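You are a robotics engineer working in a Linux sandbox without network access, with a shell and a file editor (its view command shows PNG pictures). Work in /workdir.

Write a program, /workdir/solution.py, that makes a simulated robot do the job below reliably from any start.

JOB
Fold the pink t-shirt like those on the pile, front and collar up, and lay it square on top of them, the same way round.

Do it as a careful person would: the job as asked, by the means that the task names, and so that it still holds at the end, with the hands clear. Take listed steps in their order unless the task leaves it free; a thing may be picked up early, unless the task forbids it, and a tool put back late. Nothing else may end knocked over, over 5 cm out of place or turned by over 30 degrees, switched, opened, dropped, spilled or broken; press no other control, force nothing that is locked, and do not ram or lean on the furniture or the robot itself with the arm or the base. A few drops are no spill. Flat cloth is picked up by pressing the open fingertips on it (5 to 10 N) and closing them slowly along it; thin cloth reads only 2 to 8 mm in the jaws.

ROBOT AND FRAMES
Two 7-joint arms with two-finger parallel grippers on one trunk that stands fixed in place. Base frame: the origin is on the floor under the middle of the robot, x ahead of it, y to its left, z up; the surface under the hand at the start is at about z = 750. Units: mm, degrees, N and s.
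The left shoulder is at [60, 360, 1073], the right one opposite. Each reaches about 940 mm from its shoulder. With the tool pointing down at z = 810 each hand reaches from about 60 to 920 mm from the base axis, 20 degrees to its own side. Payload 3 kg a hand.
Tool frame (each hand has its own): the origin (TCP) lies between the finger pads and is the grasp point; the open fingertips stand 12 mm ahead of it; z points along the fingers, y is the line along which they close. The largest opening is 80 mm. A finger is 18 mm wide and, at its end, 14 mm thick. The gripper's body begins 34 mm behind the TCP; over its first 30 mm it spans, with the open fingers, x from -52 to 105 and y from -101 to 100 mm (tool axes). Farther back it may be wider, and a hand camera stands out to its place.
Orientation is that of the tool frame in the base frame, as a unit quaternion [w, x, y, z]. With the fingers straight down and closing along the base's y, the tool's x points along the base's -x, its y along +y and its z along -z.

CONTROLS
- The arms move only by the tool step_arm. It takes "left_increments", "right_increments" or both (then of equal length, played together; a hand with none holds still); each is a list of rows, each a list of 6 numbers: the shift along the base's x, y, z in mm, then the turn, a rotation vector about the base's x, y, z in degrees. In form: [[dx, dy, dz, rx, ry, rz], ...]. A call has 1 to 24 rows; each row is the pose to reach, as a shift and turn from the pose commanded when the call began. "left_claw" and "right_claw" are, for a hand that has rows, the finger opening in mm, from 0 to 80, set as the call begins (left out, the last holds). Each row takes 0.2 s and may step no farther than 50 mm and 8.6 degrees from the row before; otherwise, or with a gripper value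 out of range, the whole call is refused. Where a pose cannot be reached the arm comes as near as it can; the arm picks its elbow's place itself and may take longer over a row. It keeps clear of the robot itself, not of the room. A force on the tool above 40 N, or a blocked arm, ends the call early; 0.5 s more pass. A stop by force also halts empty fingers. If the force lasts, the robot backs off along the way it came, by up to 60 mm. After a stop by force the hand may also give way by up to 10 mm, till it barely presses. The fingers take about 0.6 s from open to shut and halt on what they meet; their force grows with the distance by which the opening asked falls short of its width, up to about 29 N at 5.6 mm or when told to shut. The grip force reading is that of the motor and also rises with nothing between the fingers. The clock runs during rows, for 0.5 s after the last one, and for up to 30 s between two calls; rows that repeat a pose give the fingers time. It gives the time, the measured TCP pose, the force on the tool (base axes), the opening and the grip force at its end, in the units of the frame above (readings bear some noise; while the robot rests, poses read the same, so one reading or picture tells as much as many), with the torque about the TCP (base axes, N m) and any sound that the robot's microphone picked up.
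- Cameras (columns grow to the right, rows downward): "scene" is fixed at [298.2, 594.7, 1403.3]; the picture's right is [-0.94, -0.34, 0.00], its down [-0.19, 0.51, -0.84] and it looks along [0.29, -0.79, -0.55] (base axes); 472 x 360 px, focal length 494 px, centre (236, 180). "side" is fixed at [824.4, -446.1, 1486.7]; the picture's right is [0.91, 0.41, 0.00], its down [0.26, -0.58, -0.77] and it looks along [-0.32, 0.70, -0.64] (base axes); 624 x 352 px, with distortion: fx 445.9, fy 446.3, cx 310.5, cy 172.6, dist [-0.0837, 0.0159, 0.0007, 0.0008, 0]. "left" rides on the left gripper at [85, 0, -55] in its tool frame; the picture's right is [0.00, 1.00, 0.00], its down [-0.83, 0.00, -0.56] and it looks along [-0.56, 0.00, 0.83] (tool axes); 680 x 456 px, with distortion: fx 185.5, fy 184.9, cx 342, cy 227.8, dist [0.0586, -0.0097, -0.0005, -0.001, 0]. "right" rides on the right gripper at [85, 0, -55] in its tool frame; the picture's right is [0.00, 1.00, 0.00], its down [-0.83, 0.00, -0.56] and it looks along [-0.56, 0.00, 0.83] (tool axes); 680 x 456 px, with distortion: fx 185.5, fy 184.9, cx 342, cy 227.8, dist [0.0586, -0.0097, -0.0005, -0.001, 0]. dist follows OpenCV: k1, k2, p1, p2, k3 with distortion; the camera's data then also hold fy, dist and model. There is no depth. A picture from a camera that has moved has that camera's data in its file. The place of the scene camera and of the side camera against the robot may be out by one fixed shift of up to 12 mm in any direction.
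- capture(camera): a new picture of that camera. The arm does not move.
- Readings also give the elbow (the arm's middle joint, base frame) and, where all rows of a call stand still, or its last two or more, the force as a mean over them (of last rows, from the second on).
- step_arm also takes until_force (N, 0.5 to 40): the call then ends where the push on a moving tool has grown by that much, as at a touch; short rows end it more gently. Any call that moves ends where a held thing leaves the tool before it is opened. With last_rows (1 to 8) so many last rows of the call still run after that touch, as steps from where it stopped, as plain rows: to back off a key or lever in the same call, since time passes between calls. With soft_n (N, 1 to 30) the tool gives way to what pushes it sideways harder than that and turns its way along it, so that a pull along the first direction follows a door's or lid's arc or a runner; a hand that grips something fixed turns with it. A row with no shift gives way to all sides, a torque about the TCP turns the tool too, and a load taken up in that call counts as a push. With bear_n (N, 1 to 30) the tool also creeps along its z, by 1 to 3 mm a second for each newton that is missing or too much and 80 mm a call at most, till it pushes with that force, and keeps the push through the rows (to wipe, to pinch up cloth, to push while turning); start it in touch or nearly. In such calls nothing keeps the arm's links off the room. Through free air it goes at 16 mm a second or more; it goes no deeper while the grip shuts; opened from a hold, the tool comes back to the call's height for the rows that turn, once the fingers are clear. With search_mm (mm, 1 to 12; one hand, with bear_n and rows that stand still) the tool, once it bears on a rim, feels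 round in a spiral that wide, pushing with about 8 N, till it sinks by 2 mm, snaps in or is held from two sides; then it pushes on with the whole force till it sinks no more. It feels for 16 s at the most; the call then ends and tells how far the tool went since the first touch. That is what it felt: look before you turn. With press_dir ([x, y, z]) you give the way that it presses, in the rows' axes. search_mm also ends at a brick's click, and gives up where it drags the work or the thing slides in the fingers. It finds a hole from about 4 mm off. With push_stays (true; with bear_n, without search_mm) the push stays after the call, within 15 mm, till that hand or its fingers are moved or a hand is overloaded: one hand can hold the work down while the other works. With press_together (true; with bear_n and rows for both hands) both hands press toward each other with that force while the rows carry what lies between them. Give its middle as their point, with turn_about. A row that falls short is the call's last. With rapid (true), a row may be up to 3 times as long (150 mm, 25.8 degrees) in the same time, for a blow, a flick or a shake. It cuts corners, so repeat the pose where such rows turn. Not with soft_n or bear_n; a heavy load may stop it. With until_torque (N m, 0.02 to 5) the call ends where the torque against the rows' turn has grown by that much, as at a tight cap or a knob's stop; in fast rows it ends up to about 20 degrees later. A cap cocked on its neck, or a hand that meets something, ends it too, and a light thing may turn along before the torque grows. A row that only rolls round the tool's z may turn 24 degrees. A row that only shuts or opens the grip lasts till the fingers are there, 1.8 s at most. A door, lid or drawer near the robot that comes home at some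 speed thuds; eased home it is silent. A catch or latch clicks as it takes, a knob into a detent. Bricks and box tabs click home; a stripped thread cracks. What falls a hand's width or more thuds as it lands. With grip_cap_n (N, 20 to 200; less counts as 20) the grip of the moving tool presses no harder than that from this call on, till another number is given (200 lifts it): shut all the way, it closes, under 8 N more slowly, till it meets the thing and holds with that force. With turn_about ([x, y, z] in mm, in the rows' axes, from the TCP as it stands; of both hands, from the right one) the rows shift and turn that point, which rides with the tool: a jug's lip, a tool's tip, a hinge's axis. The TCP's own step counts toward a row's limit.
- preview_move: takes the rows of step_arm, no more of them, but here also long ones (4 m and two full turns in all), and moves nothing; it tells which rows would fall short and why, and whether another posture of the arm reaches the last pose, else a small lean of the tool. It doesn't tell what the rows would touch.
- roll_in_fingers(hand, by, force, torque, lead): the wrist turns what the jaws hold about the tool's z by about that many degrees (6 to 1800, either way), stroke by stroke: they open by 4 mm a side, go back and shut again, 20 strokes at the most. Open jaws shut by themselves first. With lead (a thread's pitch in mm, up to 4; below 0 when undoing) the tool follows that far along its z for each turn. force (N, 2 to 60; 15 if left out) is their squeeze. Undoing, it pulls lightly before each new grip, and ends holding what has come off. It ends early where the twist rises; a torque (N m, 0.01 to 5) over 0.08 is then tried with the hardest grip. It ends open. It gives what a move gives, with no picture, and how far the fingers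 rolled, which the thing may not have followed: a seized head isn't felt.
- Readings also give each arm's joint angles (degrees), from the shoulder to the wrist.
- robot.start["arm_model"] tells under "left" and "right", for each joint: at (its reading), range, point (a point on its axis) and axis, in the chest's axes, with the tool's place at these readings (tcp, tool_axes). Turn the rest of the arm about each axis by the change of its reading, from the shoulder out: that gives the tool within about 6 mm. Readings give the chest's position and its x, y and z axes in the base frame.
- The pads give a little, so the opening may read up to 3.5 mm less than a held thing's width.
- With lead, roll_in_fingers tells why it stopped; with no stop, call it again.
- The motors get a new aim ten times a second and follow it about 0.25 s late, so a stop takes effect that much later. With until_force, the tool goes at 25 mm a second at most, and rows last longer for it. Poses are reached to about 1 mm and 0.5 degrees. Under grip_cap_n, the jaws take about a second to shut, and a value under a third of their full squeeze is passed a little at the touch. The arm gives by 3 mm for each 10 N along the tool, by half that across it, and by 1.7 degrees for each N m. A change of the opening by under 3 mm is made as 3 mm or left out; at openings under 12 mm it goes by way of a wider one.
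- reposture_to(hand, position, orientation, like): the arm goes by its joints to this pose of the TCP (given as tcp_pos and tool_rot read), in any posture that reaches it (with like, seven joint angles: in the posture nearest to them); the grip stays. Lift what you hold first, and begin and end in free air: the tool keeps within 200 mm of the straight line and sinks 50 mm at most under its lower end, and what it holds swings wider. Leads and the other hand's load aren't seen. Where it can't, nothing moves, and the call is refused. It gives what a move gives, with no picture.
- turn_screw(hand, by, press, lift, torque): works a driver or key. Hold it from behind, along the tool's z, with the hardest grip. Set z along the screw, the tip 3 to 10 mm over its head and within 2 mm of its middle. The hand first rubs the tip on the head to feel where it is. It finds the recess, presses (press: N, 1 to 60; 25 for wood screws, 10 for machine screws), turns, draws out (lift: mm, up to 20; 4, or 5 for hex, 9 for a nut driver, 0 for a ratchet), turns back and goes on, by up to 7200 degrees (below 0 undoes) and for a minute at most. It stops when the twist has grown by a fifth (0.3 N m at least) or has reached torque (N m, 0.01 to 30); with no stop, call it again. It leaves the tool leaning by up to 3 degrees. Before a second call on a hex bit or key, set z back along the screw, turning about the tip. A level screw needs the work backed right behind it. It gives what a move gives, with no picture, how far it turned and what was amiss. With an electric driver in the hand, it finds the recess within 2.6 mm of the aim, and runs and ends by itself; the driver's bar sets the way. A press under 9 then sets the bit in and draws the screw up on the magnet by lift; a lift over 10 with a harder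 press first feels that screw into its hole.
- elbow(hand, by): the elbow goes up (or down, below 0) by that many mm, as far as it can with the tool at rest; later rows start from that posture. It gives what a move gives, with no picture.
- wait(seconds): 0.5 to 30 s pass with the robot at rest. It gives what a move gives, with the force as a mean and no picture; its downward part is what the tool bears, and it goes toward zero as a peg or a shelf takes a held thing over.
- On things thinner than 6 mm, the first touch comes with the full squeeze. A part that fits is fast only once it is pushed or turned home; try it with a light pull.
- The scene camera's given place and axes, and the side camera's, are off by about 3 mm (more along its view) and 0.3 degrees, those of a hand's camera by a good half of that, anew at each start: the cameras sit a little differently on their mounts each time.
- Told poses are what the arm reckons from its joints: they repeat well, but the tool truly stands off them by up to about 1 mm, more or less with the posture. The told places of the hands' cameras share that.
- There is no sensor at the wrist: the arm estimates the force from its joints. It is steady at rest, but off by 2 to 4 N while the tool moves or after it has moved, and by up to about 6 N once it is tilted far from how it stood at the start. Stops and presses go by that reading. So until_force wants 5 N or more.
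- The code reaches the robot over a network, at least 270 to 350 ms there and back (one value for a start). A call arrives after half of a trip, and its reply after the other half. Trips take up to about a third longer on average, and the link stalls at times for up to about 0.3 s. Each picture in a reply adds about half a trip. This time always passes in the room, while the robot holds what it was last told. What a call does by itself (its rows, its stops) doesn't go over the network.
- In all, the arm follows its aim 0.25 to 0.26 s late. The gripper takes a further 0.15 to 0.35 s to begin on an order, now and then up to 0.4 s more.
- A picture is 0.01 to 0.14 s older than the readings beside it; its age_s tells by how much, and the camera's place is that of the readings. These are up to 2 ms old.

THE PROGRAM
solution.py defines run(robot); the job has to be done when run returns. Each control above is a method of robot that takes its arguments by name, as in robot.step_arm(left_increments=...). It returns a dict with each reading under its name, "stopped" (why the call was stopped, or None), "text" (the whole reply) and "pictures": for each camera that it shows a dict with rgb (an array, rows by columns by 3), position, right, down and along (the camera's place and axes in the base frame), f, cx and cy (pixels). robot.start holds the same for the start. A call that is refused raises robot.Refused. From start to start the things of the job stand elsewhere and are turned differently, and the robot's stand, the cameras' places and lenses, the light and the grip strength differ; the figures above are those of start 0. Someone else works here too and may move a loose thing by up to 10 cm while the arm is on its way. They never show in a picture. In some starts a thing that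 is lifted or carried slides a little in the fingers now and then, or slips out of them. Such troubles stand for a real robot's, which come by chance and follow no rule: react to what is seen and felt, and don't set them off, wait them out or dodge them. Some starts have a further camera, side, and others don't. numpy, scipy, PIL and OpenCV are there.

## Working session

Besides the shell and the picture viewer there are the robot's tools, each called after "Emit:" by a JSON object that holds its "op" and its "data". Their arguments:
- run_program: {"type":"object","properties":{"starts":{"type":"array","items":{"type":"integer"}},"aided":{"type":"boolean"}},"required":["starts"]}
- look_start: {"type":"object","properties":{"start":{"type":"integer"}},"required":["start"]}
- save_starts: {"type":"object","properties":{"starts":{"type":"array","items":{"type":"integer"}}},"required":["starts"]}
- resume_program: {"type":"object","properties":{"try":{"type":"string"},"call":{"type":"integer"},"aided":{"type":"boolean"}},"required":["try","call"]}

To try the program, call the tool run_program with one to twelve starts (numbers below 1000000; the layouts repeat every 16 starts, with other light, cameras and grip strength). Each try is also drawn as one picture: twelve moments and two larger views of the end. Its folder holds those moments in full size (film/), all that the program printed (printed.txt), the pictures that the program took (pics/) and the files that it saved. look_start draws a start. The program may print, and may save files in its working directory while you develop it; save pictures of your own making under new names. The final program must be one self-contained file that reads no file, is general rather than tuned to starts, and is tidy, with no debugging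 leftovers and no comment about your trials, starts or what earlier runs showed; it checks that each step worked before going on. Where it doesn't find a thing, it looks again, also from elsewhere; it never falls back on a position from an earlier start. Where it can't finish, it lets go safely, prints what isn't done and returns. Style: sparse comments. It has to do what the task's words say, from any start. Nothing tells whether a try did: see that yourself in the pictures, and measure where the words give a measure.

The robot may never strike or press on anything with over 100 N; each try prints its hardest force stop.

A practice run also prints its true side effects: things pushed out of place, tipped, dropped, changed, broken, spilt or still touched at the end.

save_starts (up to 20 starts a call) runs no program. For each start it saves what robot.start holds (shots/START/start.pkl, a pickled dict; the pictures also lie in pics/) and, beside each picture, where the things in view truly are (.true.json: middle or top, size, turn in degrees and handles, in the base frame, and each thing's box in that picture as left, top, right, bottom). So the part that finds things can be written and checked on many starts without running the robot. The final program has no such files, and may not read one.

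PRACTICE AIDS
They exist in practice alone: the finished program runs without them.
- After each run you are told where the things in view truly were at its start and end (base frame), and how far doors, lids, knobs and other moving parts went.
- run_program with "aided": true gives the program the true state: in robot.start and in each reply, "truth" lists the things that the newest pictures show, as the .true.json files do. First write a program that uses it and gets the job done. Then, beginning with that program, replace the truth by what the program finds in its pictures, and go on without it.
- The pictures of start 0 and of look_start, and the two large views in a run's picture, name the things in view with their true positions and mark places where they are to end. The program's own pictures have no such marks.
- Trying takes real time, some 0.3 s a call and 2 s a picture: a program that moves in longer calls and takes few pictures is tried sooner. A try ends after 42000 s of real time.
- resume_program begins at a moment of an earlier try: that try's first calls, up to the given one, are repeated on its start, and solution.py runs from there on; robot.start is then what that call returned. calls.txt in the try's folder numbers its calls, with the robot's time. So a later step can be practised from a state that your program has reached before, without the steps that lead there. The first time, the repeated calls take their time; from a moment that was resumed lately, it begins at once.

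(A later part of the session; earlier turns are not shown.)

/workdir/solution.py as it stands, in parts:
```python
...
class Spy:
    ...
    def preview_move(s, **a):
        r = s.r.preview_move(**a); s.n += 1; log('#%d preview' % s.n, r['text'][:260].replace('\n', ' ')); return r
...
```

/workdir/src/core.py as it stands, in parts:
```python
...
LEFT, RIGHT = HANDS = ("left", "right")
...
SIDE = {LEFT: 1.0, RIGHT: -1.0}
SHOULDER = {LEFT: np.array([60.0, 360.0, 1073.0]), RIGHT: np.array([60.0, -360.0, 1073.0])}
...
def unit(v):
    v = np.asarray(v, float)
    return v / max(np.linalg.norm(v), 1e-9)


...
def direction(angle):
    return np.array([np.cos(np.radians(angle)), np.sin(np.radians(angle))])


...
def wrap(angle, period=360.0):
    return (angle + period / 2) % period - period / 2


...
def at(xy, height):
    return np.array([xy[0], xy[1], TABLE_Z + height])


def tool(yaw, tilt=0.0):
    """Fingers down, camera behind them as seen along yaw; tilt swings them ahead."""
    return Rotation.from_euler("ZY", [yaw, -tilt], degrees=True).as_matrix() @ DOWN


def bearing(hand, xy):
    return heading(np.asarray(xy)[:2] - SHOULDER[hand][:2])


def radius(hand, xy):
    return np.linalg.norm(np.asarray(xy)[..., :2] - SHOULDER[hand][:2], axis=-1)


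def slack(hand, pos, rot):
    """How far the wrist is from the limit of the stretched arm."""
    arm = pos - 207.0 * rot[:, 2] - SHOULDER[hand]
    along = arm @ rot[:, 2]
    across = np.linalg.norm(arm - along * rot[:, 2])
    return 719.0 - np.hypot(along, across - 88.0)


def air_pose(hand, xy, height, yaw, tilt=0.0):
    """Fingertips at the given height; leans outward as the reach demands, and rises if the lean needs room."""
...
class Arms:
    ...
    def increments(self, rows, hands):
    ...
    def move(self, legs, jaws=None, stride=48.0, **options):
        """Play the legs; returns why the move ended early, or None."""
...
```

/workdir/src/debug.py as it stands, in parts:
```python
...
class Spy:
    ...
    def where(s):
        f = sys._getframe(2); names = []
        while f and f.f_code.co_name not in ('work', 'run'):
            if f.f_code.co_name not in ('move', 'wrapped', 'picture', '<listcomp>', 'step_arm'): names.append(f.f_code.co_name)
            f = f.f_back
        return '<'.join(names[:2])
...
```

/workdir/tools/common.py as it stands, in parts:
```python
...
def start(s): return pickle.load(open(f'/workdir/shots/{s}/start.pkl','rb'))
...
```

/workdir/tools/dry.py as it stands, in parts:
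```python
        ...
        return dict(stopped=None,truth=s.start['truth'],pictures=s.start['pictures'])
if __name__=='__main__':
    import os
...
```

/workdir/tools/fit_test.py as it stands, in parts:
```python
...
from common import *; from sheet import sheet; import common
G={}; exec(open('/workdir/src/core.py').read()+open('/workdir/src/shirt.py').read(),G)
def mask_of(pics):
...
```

```bash
cd /workdir; for d in runs/010_*; do echo "== $d"; grep -E "WHY|SLACK|MISHAP|reposture|PILE|short" $d/log.txt | cut -c1-330; done; echo; cut -c1-170 runs/010_start21/log.txt | grep -v cap
```

```text
== runs/010_start0
  PILE [538.3,-414.3] angle 1.3 LxW 209.5 173.6
== runs/010_start1
  PILE [639,-412] angle 360.0 LxW 210.0 172.0
#29 preview right hand would fall short: row 1 (row 1: the arm would meet the other arm; short by 122.0 mm and 8.0 degrees; another posture of the arm reaches the last pose)
#30 preview right hand would fall short: row 1 (row 1: the arm would meet the other arm; short by 122.0 mm and 8.0 degrees; another posture of the arm reaches the last pose)
  WHY an arm fell short {'left': [17.0, -11.0, 15.0, 153.0, 5.0, 37.0, -17.0], 'right': [22.0, 66.0, 48.0, 50.0, -60.0, 66.0, 53.0]}
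#37 preview left hand would fall short: row 1 (row 1: the arm would meet the other arm; short by 124.0 mm and 8.0 degrees; another posture of the arm reaches the last pose)
#38 preview left hand would fall short: row 1 (row 1: the arm would meet the other arm; short by 124.0 mm and 8.0 degrees; another posture of the arm reaches the last pose)
  WHY an arm fell short {'left': [21.0, 66.0, 49.0, 52.0, -60.0, 66.0, 54.0], 'right': [-74.0, 37.0, 103.0, 150.0, -49.0, 52.0, 22.0]}
== runs/010_start10
  PILE [486.3,-612.3] angle 1.3 LxW 209.5 173.7
== runs/010_start15
  PILE [635.2,-663.3] angle 1.3 LxW 211.6 175.7
  WHY an arm fell short {'left': [16.0, 32.0, 36.0, 112.0, -27.0, 44.0, -44.0], 'right': [-2.0, 43.0, 29.0, 89.0, -24.0, 55.0, -45.0]}
  WHY an arm fell short {'left': [15.0, 32.0, 36.0, 112.0, -26.0, 45.0, -44.0], 'right': [-3.0, 40.0, 30.0, 89.0, -22.0, 58.0, -46.0]}
#43 preview right hand would fall short: row 1 (row 1: the arm would meet the other arm; short by 221.0 mm and 8.0 degrees; another posture of the arm reaches the last pose)
#44 preview right hand would fall short: row 1 (row 1: the arm would meet the other arm; short by 221.0 mm and 8.0 degrees; another posture of the arm reaches the last pose)
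  WHY an arm fell short {'left': [14.0, 30.0, 37.0, 114.0, -25.0, 45.0, -45.0], 'right': [58.0, 32.0, -40.0, 104.0, 25.0, 53.0, -70.0]}
  WHY an arm fell short {'left': [14.0, 30.0, 36.0, 114.0, -26.0, 45.0, -45.0], 'right': [58.0, 32.0, -40.0, 104.0, 25.0, 53.0, -70.0]}
  WHY an arm fell short {'left': [14.0, 29.0, 37.0, 113.0, -25.0, 46.0, -45.0], 'right': [59.0, 29.0, -41.0, 103.0, 22.0, 57.0, -68.0]}
  WHY an arm fell short {'left': [14.0, 28.0, 37.0, 114.0, -25.0, 46.0, -45.0], 'right': [59.0, 30.0, -41.0, 102.0, 22.0, 58.0, -67.0]}
  WHY an arm fell short {'left': [14.0, 28.0, 37.0, 114.0, -25.0, 46.0, -45.0], 'right': [67.0, 36.0, -51.0, 102.0, 32.0, 58.0, -72.0]}
  WHY an arm fell short {'left': [13.0, 28.0, 37.0, 114.0, -24.0, 46.0, -45.0], 'right': [77.0, 48.0, -70.0, 103.0, 50.0, 66.0, -74.0]}
== runs/010_start16
  PILE [537.3,-415.2] angle 1.3 LxW 207.5 171.8
#43 preview left hand would fall short: row 1, 2 (row 1: the arm would meet the other arm; short by 36.0 mm and 4.0 degrees; another posture of the arm reaches the last pose)
#44 preview left hand would fall short: row 1, 2 (row 1: the arm would meet the other arm; short by 36.0 mm and 4.0 degrees; another posture of the arm reaches the last pose)
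  WHY an arm fell short {'left': [21.0, 2.0, 25.0, 134.0, -1.0, 45.0, 1.0], 'right': [-17.0, 1.0, 45.0, 140.0, -2.0, 40.0, -101.0]}
== runs/010_start17
  PILE [638.3,-416.1] angle 1.3 LxW 209.4 173.8
== runs/010_start21
  PILE [536.2,-713.2] angle 1.3 LxW 209.8 175.7
  WHY an arm fell short {'left': [25.0, 26.0, 11.0, 105.0, -6.0, 50.0, 3.0], 'right': [-22.0, 65.0, 65.0, 86.0, -60.0, 69.0, -93.0]}
  WHY an arm fell short {'left': [12.0, 48.0, 53.0, 94.0, -43.0, 60.0, 43.0], 'right': [-69.0, 49.0, 80.0, 129.0, -61.0, 59.0, -97.0]}
#48 reposture right 4.2 [-17,-9.7,6.6,103.6,-0.9,97.8,-10.4]
== runs/010_start22
  PILE [584.3,-616.2] angle 1.3 LxW 209.4 173.7
#29 preview left hand would fall short: row 3 (row 3: the arm would meet the other arm; short by 65.0 mm and 0.0 degrees; another posture of the arm reaches the last pose)
#30 preview left hand would fall short: row 3 (row 3: the arm would meet the other arm; short by 65.0 mm and 0.0 degrees; another posture of the arm reaches the last pose)
  WHY an arm fell short {'left': [49.0, 23.0, -8.0, 112.0, 4.0, 46.0, -77.0], 'right': [25.0, 52.0, -12.0, 70.0, 12.0, 59.0, 46.0]}
  WHY an arm fell short {'left': [6.0, 74.0, 68.0, 55.0, -65.0, 81.0, -68.0], 'right': [2.0, 19.0, 12.0, 120.0, -7.0, 41.0, -37.0]}
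== runs/010_start26
  PILE [485.4,-613.3] angle 1.3 LxW 207.4 171.9
  WHY an arm fell short {'left': [51.0, 29.0, 31.0, 57.0, -14.0, 98.0, -2.0], 'right': [15.0, -22.0, -20.0, 113.0, -8.0, 88.0, -193.0]}
  WHY an arm fell short {'left': [16.0, 13.0, 14.0, 127.0, -5.0, 40.0, -46.0], 'right': [-35.0, 99.0, 122.0, 92.0, -91.0, 120.0, -209.0]}
#27 reposture right 1.1 [-36.1,96.8,120.1,91.8,-88.6,118.4,-208.7]
#30 preview right hand would fall short: row 1, 2, 3 (row 1: joint 2, 7 at its end (1 is at the shoulder); short by 423.0 mm and 150.0 degrees; another posture of the arm reaches the last pose)
#31 preview right hand would fall short: row 1, 2, 3 (row 1: joint 2, 7 at its end (1 is at the shoulder); short by 423.0 mm and 150.0 degrees; another posture of the arm reaches the last pose)
  WHY an arm fell short {'left': [16.0, 13.0, 14.0, 127.0, -5.0, 40.0, -46.0], 'right': [-36.0, 97.0, 120.0, 92.0, -88.0, 118.0, -209.0]}
  WHY an arm fell short {'left': [16.0, 14.0, 14.0, 127.0, -5.0, 40.0, -48.0], 'right': [-36.0, 98.0, 121.0, 93.0, -90.0, 120.0, -209.0]}
  WHY an arm fell short {'left': [15.0, 6.0, 15.0, 124.0, -2.0, 49.0, -50.0], 'right': [-32.0, 94.0, 126.0, 87.0, -88.0, 124.0, -209.0]}
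#36 reposture right 7.6 [-110.5,-75.5,70.1,86.9,79.2,116.8,73.5]
  WHY an arm fell short {'left': [2.0, 34.0, 39.0, 94.0, -38.0, 65.0, -51.0], 'right': [-113.0, -36.0, 110.0, 101.0, 36.0, 74.0, 6.0]}
#44 reposture right 4.1 [-8.7,-2.7,12.7,95.6,1,99.1,3.9]
#47 preview left hand would fall short: row 1 (row 1: the arm would meet the other arm; short by 36.0 mm and 3.0 degrees; another posture of the arm reaches the last pose)
#48 preview left hand would fall short: row 1 (row 1: the arm would meet the other arm; short by 36.0 mm and 3.0 degrees; another posture of the arm reaches the last pose)
  WHY an arm fell short {'left': [2.0, 23.0, 30.0, 113.0, -16.0, 48.0, 6.0], 'right': [-12.0, 60.0, 56.0, 81.0, -52.0, 66.0, -94.0]}
  WHY an arm fell short {'left': [43.0, 26.0, 7.0, 110.0, -5.0, 45.0, 18.0], 'right': [-54.0, 38.0, 71.0, 127.0, -50.0, 51.0, -96.0]}
#53 reposture right 4.7 [-2.7,-10.8,-0.1,104.7,-0.5,98.1,-2.8]
== runs/010_start31
  PILE [635.2,-665.1] angle 1.2 LxW 211.6 175.8
#29 preview left hand would fall short: row 2, 3 (row 2: the arm would meet the other arm; short by 4.0 mm and 0.0 degrees; another posture of the arm reaches the last pose)
  WHY an arm fell short {'left': [35.0, 24.0, 1.0, 108.0, -0.0, 48.0, -68.0], 'right': [-9.0, 62.0, 45.0, 65.0, -42.0, 68.0, -31.0]}
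== runs/010_start5
  PILE [538.4,-714.2] angle 1.3 LxW 209.4 173.9
#48 reposture left 3.5 [29.3,31.2,4.3,51.2,4.4,93.9,32.7]
== runs/010_start9
  PILE [584.3,-664.1] angle 1.3 LxW 209.5 173.7
#29 preview left hand would fall short: row 1 (row 1: the arm would meet the other arm; short by 141.0 mm and 37.0 degrees; another posture of the arm reaches the last pose)
#30 preview left hand would fall short: row 1 (row 1: the arm would meet the other arm; short by 141.0 mm and 37.0 degrees; another posture of the arm reaches the last pose)
  WHY an arm fell short {'left': [1.0, 17.0, 31.0, 133.0, -16.0, 33.0, -66.0], 'right': [17.0, 64.0, 34.0, 47.0, -43.0, 70.0, 66.0]}

VARIANT (13, 20, 0, 38) (24, 14, 0, 32) (34, 8, 0, 40) (17, 14, 0, 44) (12, 0, 44)
#1 look<survey t=2.8 +2.8 3r 5s l [606,-96,1162] f[0,-1,1] g79.9 j3=6 | r [607,-458,1162] f[0,-1,-1] g79.9 j3=3 
#4 find_pile<find_pile t=6.9 +4.1 3r 6s r [578,-747,1092] f[0,-2,0] g79.9 j3=-8 
  PILE [536.2,-713.2] angle 1.3 LxW 209.8 175.7
  SHIRT err 55.9 [655.1,-258.3,211.7] scale [86,86] crease [0,400] flat True area 30.5
#6 press<pinch t=10.0 +3.1 7r 5s l [536,42,1234] f[-1,-1,0] g79.9 j3=5 | r [574,-338,846] f[0,0,-1] g50.0 j3=6 
#7 pinch<pick_up t=11.8 +1.8 1r 4s r [574,-338,846] f[0,0,-1] g0.0 j3=6 
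  place 77.0 [460,-100] -75.0
#8 take_lowest_point<open_out t=17.7 +5.9 21r 15s l [511,-166,1125] f[-2,0,0] g60.1 j3=14 | r [582,-553,964] f[1,-1,-1] g0.0 j3=-5 
#10 press<pinch t=21.2 +3.5 7r 6s l [480,-176,834] f[0,-1,0] g42.1 j3=17 
#11 pinch<take_lowest_point t=22.8 +1.6 1r 4s l [480,-176,834] f[0,-2,1] g0.0 j3=17 
  place 37.9 [470,-340] 60.0
#12 take_lowest_point<open_out t=29.8 +7.0 22r 14s l [705,64,965] f[0,-1,0] g0.0 j3=15 | r [537,-282,1124] f[-1,-1,-2] g59.8 j3=15 
#14 press<pinch t=33.4 +3.6 7r 9s r [509,-273,834] f[0,-1,0] g41.8 j3=11 
#15 pinch<take_lowest_point t=34.9 +1.5 1r 5s r [509,-273,834] f[0,-1,0] g0.0 j3=11 
  place 77.6 [750,-300] 10
#16 stretch_and_lay<open_out t=38.0 +3.1 7r 9s l [370,-156,1224] f[-1,-2,0] g0.0 j3=30 | r [442,-564,1224] f[0,-1,-1] g0.0 j3=-10 
#17 stretch_and_lay<open_out t=40.1 +2.1 3r 5s l [366,-143,1224] f[0,-2,0] g0.0 j3=30 | r [443,-579,1224] f[1,0,-1] g0.0 j3=-11 
#18 stretch_and_lay<open_out t=43.7 +3.6 10r 9s l [714,-96,850] f[0,-1,0] g0.0 j3=16 | r [786,-506,850] f[1,0,-1] g0.0 j3=-4 
#19 look<let_go t=46.7 +3.0 8r 8s l [607,-135,1234] f[0,-2,-1] g45.7 j3=13 | r [619,-507,1234] f[1,-1,0] g46.1 j3=-18 
  SHIRT err 0.4 [666.9,-314.6,14] scale [99.8,99.6] crease [360,89.6] flat False area 101.9
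  place -35.6 [540,-200] 235
#22 press<pinch t=51.9 +5.2 9r 11s l [453,-218,834] f[-1,-2,-1] g37.4 j3=19 | r [522,-499,834] f[1,0,1] g38.2 j3=-17 
#23 pinch<lay_by_hem t=54.0 +2.1 1r 4s l [453,-218,834] f[-1,-2,-1] g0.0 j3=19 | r [522,-499,834] f[1,-1,1] g0.0 j3=-17 
#24 lay_by_hem<spread t=57.0 +3.0 10r 8s l [268,-331,1254] f[0,-1,0] g0.0 j3=22 | r [507,-501,1254] f[0,-1,-1] g0.0 j3=-19 
#25 lay_by_hem<spread t=60.3 +3.3 13r 10s l [522,30,846] f[-2,-1,1] g0.0 j3=9 | r [761,-138,846] f[0,0,-1] g0.0 j3=-4 
#26 look<let_go t=65.0 +4.7 14r 10s l [557,-20,1233] f[0,-1,0] g46.4 j3=10 | r [557,-380,1234] f[1,-2,0] g46.4 j3=-27 
  SHIRT err 0.5 [539.9,-200.2,235] scale [99.7,99.5] crease [0,400] flat True area 137.8
#29 preview every row is in reach
#30 press<pinch t=70.5 +5.5 14r 16s l [542,31,834] f[-1,-2,1] g32.4 j3=17 | r [319,-153,834] f[1,-2,-1] g40.3 j3=-13 
#31 pinch<fold t=72.2 +1.7 1r 4s l [542,31,834] f[-1,-2,0] g0.0 j3=17 | r [319,-153,834] f[2,-2,-1] g0.0 j3=-13 
#32 fold<fold t=74.5 +2.3 8r 5s l [575,8,847] f[0,0,2] g0.0 j3=17 | r [472,-260,846] f[0,-2,-1] g0.0 j3=-25 
#33 look<let_go t=77.9 +3.4 10r 8s l [557,-19,1234] f[1,1,-1] g40.0 j3=8 | r [557,-381,1234] f[1,-1,-1] g40.0 j3=-31 
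  SHIRT err 0.4 [539.4,-199.8,235] scale [99.6,99.9] crease [-90,89.5] flat False area 105.5
#36 preview every row is in reach
#37 press<pinch t=82.7 +4.8 12r 7s l [753,-123,836] f[0,-1,0] g32.0 j3=14 | r [661,-394,834] f[0,0,-1] g40.0 j3=-22 
#38 pinch<fold t=84.2 +1.5 1r 3s l [753,-123,836] f[0,-1,1] g0.0 j3=14 | r [661,-394,834] f[0,0,-1] g0.0 j3=-22 
#39 fold<fold t=87.1 +2.9 10r 10s l [721,-95,847] f[0,-2,0] g0.0 j3=21 | r [504,-284,846] f[0,0,-2] g0.0 j3=-24 
#40 look<let_go t=91.2 +4.1 13r 10s l [556,-20,1235] f[0,-1,0] g40.0 j3=9 | r [556,-380,1234] f[1,0,0] g40.0 j3=-30 
  SLAB [543,-195.8] angle 235.0 LxW 398.5 182.9 over 6.3 fill 99.5
#43 preview every row is in reach
#44 press<pinch t=98.4 +7.2 14r 15s l [589,-4,928] f[0,-2,-1] g43.9 j3=10 | r [707,-86,872] f[0,1,0] g43.9 j3=64 
  WHY an arm fell short {'left': [25.0, 26.0, 11.0, 105.0, -6.0, 50.0, 3.0], 'right': [-22.0, 65.0, 65.0, 86.0, -60.0, 69.0, -93.0]}
#45 pinch<fold t=100.4 +2.0 1r 5s l [589,-4,928] f[-1,-1,-1] g0.0 j3=10 | r [707,-88,870] f[1,0,0] g0.0 j3=64 
#46 fold<fold t=104.9 +4.5 11r 13s l [460,-188,901] f[1,-1,0] g0.0 j3=52 | r [570,-283,897] f[1,-1,-1] g0.0 j3=79 
  WHY an arm fell short {'left': [12.0, 48.0, 53.0, 94.0, -43.0, 60.0, 43.0], 'right': [-69.0, 49.0, 80.0, 129.0, -61.0, 59.0, -97.0]}
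#47 look<let_go t=110.0 +5.1 14r 14s l [512,-83,1233] f[1,0,0] g40.0 j3=58 | r [513,-443,1234] f[0,0,0] g40.0 j3=121 
#48 reposture right 4.2 [-17,-9.7,6.6,103.6,-0.9,97.8,-10.4]
  SLAB [489.1,-272.8] angle -125.0 LxW 211.2 182.2 over 6.0 fill 99.5
#51 press<pinch t=119.0 +4.8 11r 7s l [504,182,1234] f[0,0,-1] g40.0 j3=52 | r [542,-196,841] f[-1,-2,-1] g43.9 j3=12 
#52 pinch<stack t=121.0 +2.0 1r 4s r [542,-197,841] f[1,-1,-1] g0.0 j3=12 
#53 stack t=126.6 +5.6 24r 17s r [628,-629,1101] f[0,-2,-1] g0.0 j3=-9 
#54 stack t=128.8 +2.2 7r 6s r [668,-710,1100] f[0,0,0] g0.0 j3=-11 
#55 stack t=131.8 +3.0 11r 8s r [452,-715,889] f[0,-1,-1] g0.0 j3=-14 
#56 stack t=134.6 +2.8 8r 5s r [579,-712,1165] f[1,-2,0] g50.0 j3=-18 
  SLAB [536,-713] angle 1.6 LxW 222.3 182.9 over 0.1 fill 99.4
done
```

```bash
cd /workdir && cat > src/probe.py <<'E'

import os, pickle, time
def run(robot):
    START = int(re.findall(r'start(\d+)', os.getcwd())[-1]); rng = np.random.default_rng(START)
    arms = Arms(robot); out = []; t0 = time.time()
    arms.move([{h: air_pose(h, (580, -80 + SIDE[h] * 230), 400, 0, -12) for h in HANDS}], stride=120)
    while time.time() - t0 < 240:
        c = np.array([rng.uniform(400, 800), rng.uniform(-380, 200)])
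        span = rng.choice([rng.uniform(110, 190), rng.uniform(230, 380)])
        bis = (bearing(LEFT, c) + bearing(RIGHT, c)) / 2
        line = bis + 90 + rng.choice([-1, 1]) * rng.uniform(20, 85 if span < 200 else 105)
        xy = {h: c + SIDE[h] * span / 2 * direction(line) for h in HANDS}
        mode = rng.integers(3) if span > 200 else 0
        yaw = {h: [line + 90 + SIDE[h] * 90, line - 90, line + 90 + SIDE[h] * 135][mode] for h in HANDS}
        yaw = {h: wrap(yaw[h] - bearing(h, xy[h]) + SIDE[h] * 45) + bearing(h, xy[h]) - SIDE[h] * 45 for h in HANDS}
        tilt = {h: rng.choice([0, 16]) if mode == 0 else 0 for h in HANDS}
        pose = {h: (at(xy[h], 90) - 12 * tool(yaw[h], tilt[h])[:, 2], tool(yaw[h], tilt[h])) for h in HANDS}
        if any(slack(h, *pose[h]) < 5 or radius(h, xy[h]) < 300 or abs(yaw[h] - bearing(h, xy[h]) + SIDE[h] * 45) > 150 for h in HANDS): continue
        wide = {h: (pose[h][0] + [0, SIDE[h] * 150, 60], tool(yaw[h] / 2)) for h in HANDS}
        wide2 = {h: (pose[h][0] + [0, SIDE[h] * 130, 30], pose[h][1]) for h in HANDS}
        r = robot.preview_move(**arms.increments([wide, wide2, pose], HANDS))
        out.append(dict(pose=pose, xy=xy, yaw=yaw, tilt=tilt, span=span, line=line, bis=bis, mode=mode, text=r['text'], keys={k: v for k, v in r.items() if k not in ('text', 'pictures')}))
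    pickle.dump(out, open('probe.pkl', 'wb')); print(len(out))
E
cat src/core.py src/probe.py > solution.py; python -c "import runpy; runpy.run_path('solution.py')"
```

```text
(no output)
```

Emit:
{"op": "run_program", "data": {"starts": [0,1,2,5,6,7]}}

```text
start 0: the program ran to its end; ended at 59 s after 139 calls; force stops 0; side effects: none; picture: runs/011_start0/film.png
truly, at the start (base frame, mm): pink t-shirt middle [602.0, 41.0, 772.0], its own corners (two of the hem, then the upper outer ends) [[549.0, 24.0, 753.0], [607.0, 46.0, 752.0], [627.0, -25.0, 751.0], [574.0, 160.0, 751.0]], the middle of its top edge [652.0, 69.0, 752.0], 22% lying open; folded teal t-shirt middle [540.0, -415.0, 781.0], turned -89.0 degrees; folded cream t-shirt middle [550.0, -411.0, 760.0], turned -91.0 degrees; perforated press basket middle [605.0, -660.0, 775.0], turned -90.0 degrees; light switch rocker middle [986.0, 200.0, 1193.0], turned to 7.0 degrees (shut -7.0, open 7.0)
truly, at the end (base frame, mm): pink t-shirt middle [602.0, 41.0, 772.0], its own corners (two of the hem, then the upper outer ends) [[549.0, 24.0, 753.0], [607.0, 46.0, 752.0], [627.0, -25.0, 751.0], [574.0, 160.0, 751.0]], the middle of its top edge [652.0, 69.0, 752.0], 22% lying open; folded teal t-shirt middle [540.0, -415.0, 781.0], turned -89.0 degrees; light switch rocker middle [986.0, 200.0, 1193.0], turned to 7.0 degrees (shut -7.0, open 7.0); folded cream t-shirt middle [550.0, -411.0, 760.0], turned -91.0 degrees
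truly, parts that move: light switch rocker turns from -7 (shut) to 7 (open) degrees: 7 at the start, 7 to 7 on the way, 7 at the end
138

start 1: the program ran to its end; ended at 56 s after 159 calls; force stops 0; side effects: none; picture: runs/011_start1/film.png
truly, at the start (base frame, mm): pink t-shirt middle [644.0, 26.0, 772.0], its own corners (two of the hem, then the upper outer ends) [[592.0, 6.0, 753.0], [649.0, 31.0, 752.0], [672.0, -38.0, 751.0], [608.0, 144.0, 751.0]], the middle of its top edge [692.0, 57.0, 752.0], 22% lying open; folded teal t-shirt middle [640.0, -415.0, 781.0], turned -89.0 degrees; folded cream t-shirt middle [650.0, -411.0, 760.0], turned -91.0 degrees
truly, at the end (base frame, mm): pink t-shirt middle [644.0, 26.0, 772.0], its own corners (two of the hem, then the upper outer ends) [[592.0, 6.0, 753.0], [649.0, 31.0, 752.0], [672.0, -38.0, 751.0], [608.0, 144.0, 751.0]], the middle of its top edge [692.0, 57.0, 752.0], 22% lying open; folded teal t-shirt middle [640.0, -415.0, 781.0], turned -89.0 degrees; folded cream t-shirt middle [650.0, -411.0, 760.0], turned -91.0 degrees
158

start 2: the program ran to its end; ended at 49 s after 144 calls; force stops 0; side effects: none; picture: runs/011_start2/film.png
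truly, at the start (base frame, mm): pink t-shirt middle [646.0, -221.0, 772.0], its own corners (two of the hem, then the upper outer ends) [[605.0, -259.0, 753.0], [648.0, -214.0, 752.0], [696.0, -270.0, 751.0], [569.0, -125.0, 751.0]], the middle of its top edge [679.0, -174.0, 752.0], 21% lying open; folded teal t-shirt middle [540.0, -664.0, 781.0], turned -89.0 degrees
truly, at the end (base frame, mm): pink t-shirt middle [646.0, -221.0, 772.0], its own corners (two of the hem, then the upper outer ends) [[605.0, -259.0, 753.0], [648.0, -214.0, 752.0], [696.0, -270.0, 751.0], [569.0, -125.0, 751.0]], the middle of its top edge [679.0, -174.0, 752.0], 21% lying open
143

start 5: the program ran to its end; ended at 61 s after 158 calls; force stops 0; side effects: none; picture: runs/011_start5/film.png
truly, at the start (base frame, mm): pink t-shirt middle [587.0, -282.0, 772.0], its own corners (two of the hem, then the upper outer ends) [[532.0, -290.0, 753.0], [592.0, -278.0, 752.0], [601.0, -351.0, 751.0], [577.0, -159.0, 751.0]], the middle of its top edge [641.0, -261.0, 752.0], 22% lying open; folded teal t-shirt middle [540.0, -714.0, 781.0], turned -89.0 degrees; folded cream t-shirt middle [550.0, -710.0, 760.0], turned -91.0 degrees
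truly, at the end (base frame, mm): pink t-shirt middle [587.0, -282.0, 772.0], its own corners (two of the hem, then the upper outer ends) [[532.0, -290.0, 753.0], [592.0, -278.0, 752.0], [601.0, -351.0, 751.0], [577.0, -159.0, 751.0]], the middle of its top edge [641.0, -261.0, 752.0], 22% lying open
157

start 6: the program ran to its end; ended at 60 s after 155 calls; force stops 0; side effects: none; picture: runs/011_start6/film.png
truly, at the start (base frame, mm): pink t-shirt middle [650.0, -221.0, 772.0], its own corners (two of the hem, then the upper outer ends) [[607.0, -256.0, 753.0], [653.0, -215.0, 752.0], [698.0, -273.0, 751.0], [579.0, -121.0, 751.0]], the middle of its top edge [686.0, -176.0, 752.0], 22% lying open; folded teal t-shirt middle [590.0, -614.0, 781.0], turned -89.0 degrees; folded cream t-shirt middle [600.0, -610.0, 760.0], turned -91.0 degrees
truly, at the end (base frame, mm): pink t-shirt middle [650.0, -221.0, 772.0], its own corners (two of the hem, then the upper outer ends) [[607.0, -256.0, 753.0], [653.0, -215.0, 752.0], [698.0, -273.0, 751.0], [579.0, -121.0, 751.0]], the middle of its top edge [686.0, -176.0, 752.0], 22% lying open
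154

start 7: the program ran to its end; ended at 49 s after 151 calls; force stops 0; side effects: none; picture: runs/011_start7/film.png
truly, at the start (base frame, mm): pink t-shirt middle [570.0, -221.0, 772.0], its own corners (two of the hem, then the upper outer ends) [[520.0, -246.0, 753.0], [574.0, -215.0, 752.0], [605.0, -282.0, 751.0], [522.0, -108.0, 751.0]], the middle of its top edge [615.0, -184.0, 752.0], 22% lying open; folded teal t-shirt middle [540.0, -614.0, 781.0], turned -89.0 degrees; folded cream t-shirt middle [550.0, -610.0, 760.0], turned -91.0 degrees
truly, at the end (base frame, mm): pink t-shirt middle [570.0, -221.0, 772.0], its own corners (two of the hem, then the upper outer ends) [[520.0, -246.0, 753.0], [574.0, -215.0, 752.0], [605.0, -282.0, 751.0], [522.0, -108.0, 751.0]], the middle of its top edge [615.0, -184.0, 752.0], 22% lying open
150
```

```bash
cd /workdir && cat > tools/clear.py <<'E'
import pickle,glob,re,sys,runpy,numpy as np
g=runpy.run_path('/workdir/src/core.py'); globals().update(g)
D=[d for f in sorted(glob.glob('/workdir/runs/011*/probe.pkl')) for d in pickle.load(open(f,'rb'))]
def segs(hand,pos,rot,swing):
    S=SHOULDER[hand]; z=rot[:,2]; F=pos-207*z; arm=F-S; u=unit(arm-(arm@z)*z); W=F-88*u
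    d=np.linalg.norm(W-S); e=(W-S)/d; a=(326.6**2-392.8**2+d*d)/(2*d); h=np.sqrt(max(326.6**2-a*a,0))
    up=unit(np.array([0,0,1.])-e[2]*e); out=np.cross(up,e)*SIDE[hand]
    E=S+a*e+h*(np.cos(np.radians(swing))*up+np.sin(np.radians(swing))*out)
    return dict(fore=(E,W),wrist=(W,F),link=(F,pos-100*z),hand=(pos-65*z-70*rot[:,1],pos-65*z+70*rot[:,1]),cam=(pos-60*z,pos-60*z+80*rot[:,0]))
def dist(a,b):
    t=np.linspace(0,1,9)[:,None]; A=a[0]+t*(a[1]-a[0]); B=b[0]+t*(b[1]-b[0])
    return np.linalg.norm(A[:,None]-B[None],axis=2).min()
if __name__=='__main__':
    import collections
    print(len(D),D[0]['keys'].keys())
    print(collections.Counter(re.sub(r'[\d.]+','N',d['text'])[:110] for d in D).most_common(8))
    use=[d for d in D if 'in reach' in d['text'] or 'other arm' in d['text']]
    ok=np.array(['in reach' in d['text'] for d in use]); print(len(use),ok.mean())
    for swing in (0,15,30,45):
        X=[]
        for d in use:
            L,R=(segs(h,*d['pose'][h],swing) for h in HANDS)
            X.append([min(dist(L[a],R[b]),dist(L[b],R[a])) for a,b in [('fore','fore'),('fore','wrist'),('fore','link'),('wrist','wrist'),('hand','hand'),('hand','link'),('fore','hand')]])
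        X=np.array(X); m=X[:,:4].min(1)
        print(swing,[(t,int(((m>=t)&(m<t+15)).sum()),round(ok[(m>=t)&(m<t+15)].mean(),2)) for t in range(0,240,15) if ((m>=t)&(m<t+15)).any()])
E
python tools/clear.py 2>&1 | sed 's/np.float64//g'
```

```text
(no output)
```

```bash
cd /workdir && sed -i "s/g=runpy.run_path('\/workdir\/src\/core.py'); globals().update(g)/g=runpy.run_path('\/workdir\/src\/core.py'); globals().update({k:v for k,v in g.items() if not k.startswith('__')})/" tools/clear.py && python tools/clear.py 2>&1 | sed 's/np.float64//g'
```

```text
900 dict_keys(['stopped', 'every row is in reach'])
[('every row is in reach', 770), ('left hand would fall short: row N (row N: the arm would meet the other arm; short by N mm and N degrees; anoth', 105), ('left hand would fall short: row N, N (row N: joint N at its end (N is at the shoulder); short by N mm and N de', 7), ('left hand would fall short: row N (row N: joint N at its end (N is at the shoulder); short by N mm and N degre', 4), ('right hand would fall short: row N (row N: joint N at its end (N is at the shoulder); short by N mm and N degr', 2), ('left hand would fall short: row N, N (row N: joint N, N at its end (N is at the shoulder); short by N mm and N', 2), ('right hand would fall short: row N, N (row N: joint N at its end (N is at the shoulder); short by N mm and N d', 2), ('left hand would fall short: row N, N (row N: the arm would meet the other arm; short by N mm and N degrees; an', 2)]
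884 0.8710407239819005
0 [(60, 5, (0.0)), (75, 5, (0.2)), (90, 22, (0.32)), (105, 34, (0.41)), (120, 43, (0.56)), (135, 55, (0.55)), (150, 63, (0.84)), (165, 81, (0.86)), (180, 66, (0.95)), (195, 58, (1.0)), (210, 73, (0.99)), (225, 71, (1.0))]
15 [(60, 5, (0.0)), (75, 5, (0.2)), (90, 17, (0.35)), (105, 33, (0.39)), (120, 43, (0.56)), (135, 49, (0.49)), (150, 66, (0.79)), (165, 74, (0.91)), (180, 68, (0.93)), (195, 62, (0.98)), (210, 62, (0.98)), (225, 82, (0.99))]
30 [(60, 5, (0.0)), (75, 5, (0.2)), (90, 17, (0.35)), (105, 31, (0.39)), (120, 41, (0.54)), (135, 49, (0.49)), (150, 57, (0.81)), (165, 83, (0.87)), (180, 54, (0.94)), (195, 72, (0.97)), (210, 57, (0.98)), (225, 84, (0.99))]
45 [(60, 5, (0.0)), (75, 4, (0.0)), (90, 18, (0.39)), (105, 30, (0.4)), (120, 41, (0.51)), (135, 48, (0.5)), (150, 54, (0.8)), (165, 88, (0.86)), (180, 51, (0.96)), (195, 71, (0.96)), (210, 59, (0.98)), (225, 85, (0.99))]
```

```bash
cd /workdir && cat > /tmp/a.py <<'E'
import sys; sys.path.insert(0,'/workdir/tools')
from clear import *
use=[d for d in D if 'in reach' in d['text'] or 'other arm' in d['text']]
ok=np.array(['in reach' in d['text'] for d in use])
off=np.array([abs(d['line']-d['bis']-90) for d in use]); span=np.array([d['span'] for d in use]); tl=np.array([sum(d['tilt'].values()) for d in use]); mode=np.array([d['mode'] for d in use])
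for name,sel in [('110-150 t0',(span<150)&(tl==0)),('110-150 t16',(span<150)&(tl==16)),('110-150 t32',(span<150)&(tl==32)),('150-190 t0',(span>150)&(span<200)&(tl==0)),('150-190 t16',(span>150)&(span<200)&(tl==16)),('150-190 t32',(span>150)&(span<200)&(tl==32)),('230-300 t0',(span>200)&(span<300)&(tl==0)),('230-300 t16+',(span>200)&(span<300)&(tl>0)),('300-380',(span>300))]:
    print(name.ljust(13),' '.join('%d:%d/%d'%(a,ok[sel&(off>=a)&(off<a+10)].sum(),(sel&(off>=a)&(off<a+10)).sum()) for a in range(20,105,10)))
names=[('fore','fore'),('fore','wrist'),('fore','link'),('wrist','wrist'),('hand','hand'),('hand','link'),('fore','hand'),('wrist','link'),('link','link')]
X=[]
for d in use:
    L,R=(segs(h,*d['pose'][h],15) for h in HANDS)
    X.append([min(dist(L[a],R[b]),dist(L[b],R[a])) for a,b in names])
X=np.array(X)
for i,n in enumerate(names): print(n,'min ok',X[ok,i].min().round(),'p5',np.percentile(X[ok,i],5).round(),'max fail',X[~ok,i].max().round(),'p90',np.percentile(X[~ok,i],90).round())
m=X[:,:4].min(1)
for i in np.where(~ok&(m>165))[0]: d=use[i]; print(X[i].round().astype(int),round(d['span']),round(off[i]),d['mode'],d['tilt'].values(),{h:d['xy'][h].round() for h in HANDS},d['text'][:5],re.findall(r'row (\d).*short by (\d+)',d['text']))
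E
python /tmp/a.py | sed 's/np.int64//g; s/array//g; s/dict_values//'
```

```text
110-150 t0    20:7/8 30:8/10 40:7/11 50:2/6 60:7/14 70:4/9 80:0/6 90:0/0 100:0/0
110-150 t16   20:15/16 30:25/27 40:20/22 50:5/8 60:15/26 70:10/23 80:3/10 90:0/0 100:0/0
110-150 t32   20:16/16 30:6/6 40:12/12 50:13/13 60:4/4 70:7/7 80:3/4 90:0/0 100:0/0
150-190 t0    20:8/8 30:11/12 40:9/9 50:4/8 60:4/10 70:5/15 80:0/7 90:0/0 100:0/0
150-190 t16   20:16/16 30:20/20 40:21/21 50:17/17 60:23/23 70:15/16 80:5/6 90:0/0 100:0/0
150-190 t32   20:11/11 30:15/15 40:12/12 50:4/4 60:13/13 70:9/9 80:3/3 90:0/0 100:0/0
230-300 t0    20:35/35 30:19/19 40:13/13 50:22/22 60:18/18 70:12/12 80:10/10 90:5/6 100:3/4
230-300 t16+  20:9/9 30:11/11 40:7/7 50:8/8 60:5/5 70:2/2 80:4/4 90:2/6 100:2/4
300-380       20:34/34 30:27/27 40:29/29 50:26/26 60:19/19 70:17/17 80:7/9 90:9/10 100:1/5
('fore', 'fore') min ok 163.0 p5 216.0 max fail 333.0 p90 254.0
('fore', 'wrist') min ok 86.0 p5 139.0 max fail 264.0 p90 175.0
('fore', 'link') min ok 86.0 p5 139.0 max fail 264.0 p90 175.0
('wrist', 'wrist') min ok 93.0 p5 137.0 max fail 382.0 p90 224.0
('hand', 'hand') min ok 92.0 p5 131.0 max fail 393.0 p90 268.0
('hand', 'link') min ok 116.0 p5 144.0 max fail 395.0 p90 270.0
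('fore', 'hand') min ok 156.0 p5 178.0 max fail 301.0 p90 219.0
('wrist', 'link') min ok 93.0 p5 137.0 max fail 373.0 p90 224.0
('link', 'link') min ok 110.0 p5 146.0 max fail 403.0 p90 277.0
[265 187 187 300 338 340 259 300 348] 317 102 0 ([(0), (16)]) {'left': ([320., -24.]), 'right': ([630.,  45.])} left  [('3', '125'), ('2', '5')]
[255 169 166 169 172 176 186 166 182] 151 74 0 ([(0), (16)]) {'left': ([ 519., -209.]), 'right': ([ 368., -207.])} left  [('2', '8'), ('2', '3')]
[244 195 195 179 140 145 221 175 150] 119 21 0 ([(0), (16)]) {'left': ([ 543., -191.]), 'right': ([ 547., -310.])} left  [('3', '11')]
[275 187 187 276 310 313 212 268 320] 289 91 0 ([(0), (16)]) {'left': ([ 699., -105.]), 'right': ([413., -69.])} left  [('2', '7'), ('3', '33')]
[245 171 168 170 142 147 183 166 151] 121 46 0 ([(16), (0)]) {'left': ([ 385., -259.]), 'right': ([ 423., -373.])} left  [('3', '4')]
[288 211 211 353 393 395 248 341 403] 372 100 0 ([(16), (0)]) {'left': ([304.,  24.]), 'right': ([661., 128.])} left  [('3', '112'), ('2', '5')]
[251 168 168 168 150 155 208 168 160] 129 54 0 ([(0), (16)]) {'left': ([ 427., -105.]), 'right': ([ 512., -202.])} left  [('3', '15')]
[260 203 199 187 148 153 205 182 158] 127 34 0 ([(0), (16)]) {'left': ([ 470., -261.]), 'right': ([ 361., -326.])} left  [('3', '13'), ('3', '12')]
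[234 176 176 172 140 145 209 172 149] 118 30 0 ([(0), (16)]) {'left': ([ 426., -294.]), 'right': ([ 424., -412.])} left  [('3', '13')]
[286 202 202 276 349 351 252 276 349] 349 89 0 ([(0), (0)]) {'left': ([367.,  18.]), 'right': ([716.,  23.])} left  [('3', '53'), ('2', '6')]
[256 174 174 172 144 149 209 172 154] 123 49 0 ([(0), (16)]) {'left': ([385., -80.]), 'right': ([ 461., -176.])} left  [('3', '19')]
[333 264 264 327 321 332 301 319 340] 278 97 0 ([(16), (16)]) {'left': ([297., -57.]), 'right': ([575., -40.])} left  [('3', '128'), ('2', '5')]
[270 185 185 193 165 178 210 190 184] 122 82 0 ([(16), (16)]) {'left': ([ 478., -157.]), 'right': ([ 356., -148.])} left  [('2', '8')]
[270 186 186 262 336 338 234 262 336] 336 89 0 ([(0), (0)]) {'left': ([731., -27.]), 'right': ([395., -21.])} left  [('2', '7'), ('3', '38')]
[305 228 228 382 381 392 276 373 400] 338 100 0 ([(16), (16)]) {'left': ([666.,   6.]), 'right': ([331.,  54.])} left  [('2', '5'), ('3', '121')]
[261 178 178 178 156 161 215 178 166] 135 53 0 ([(0), (16)]) {'left': ([433., -28.]), 'right': ([ 531., -121.])} left  [('3', '11')]
```

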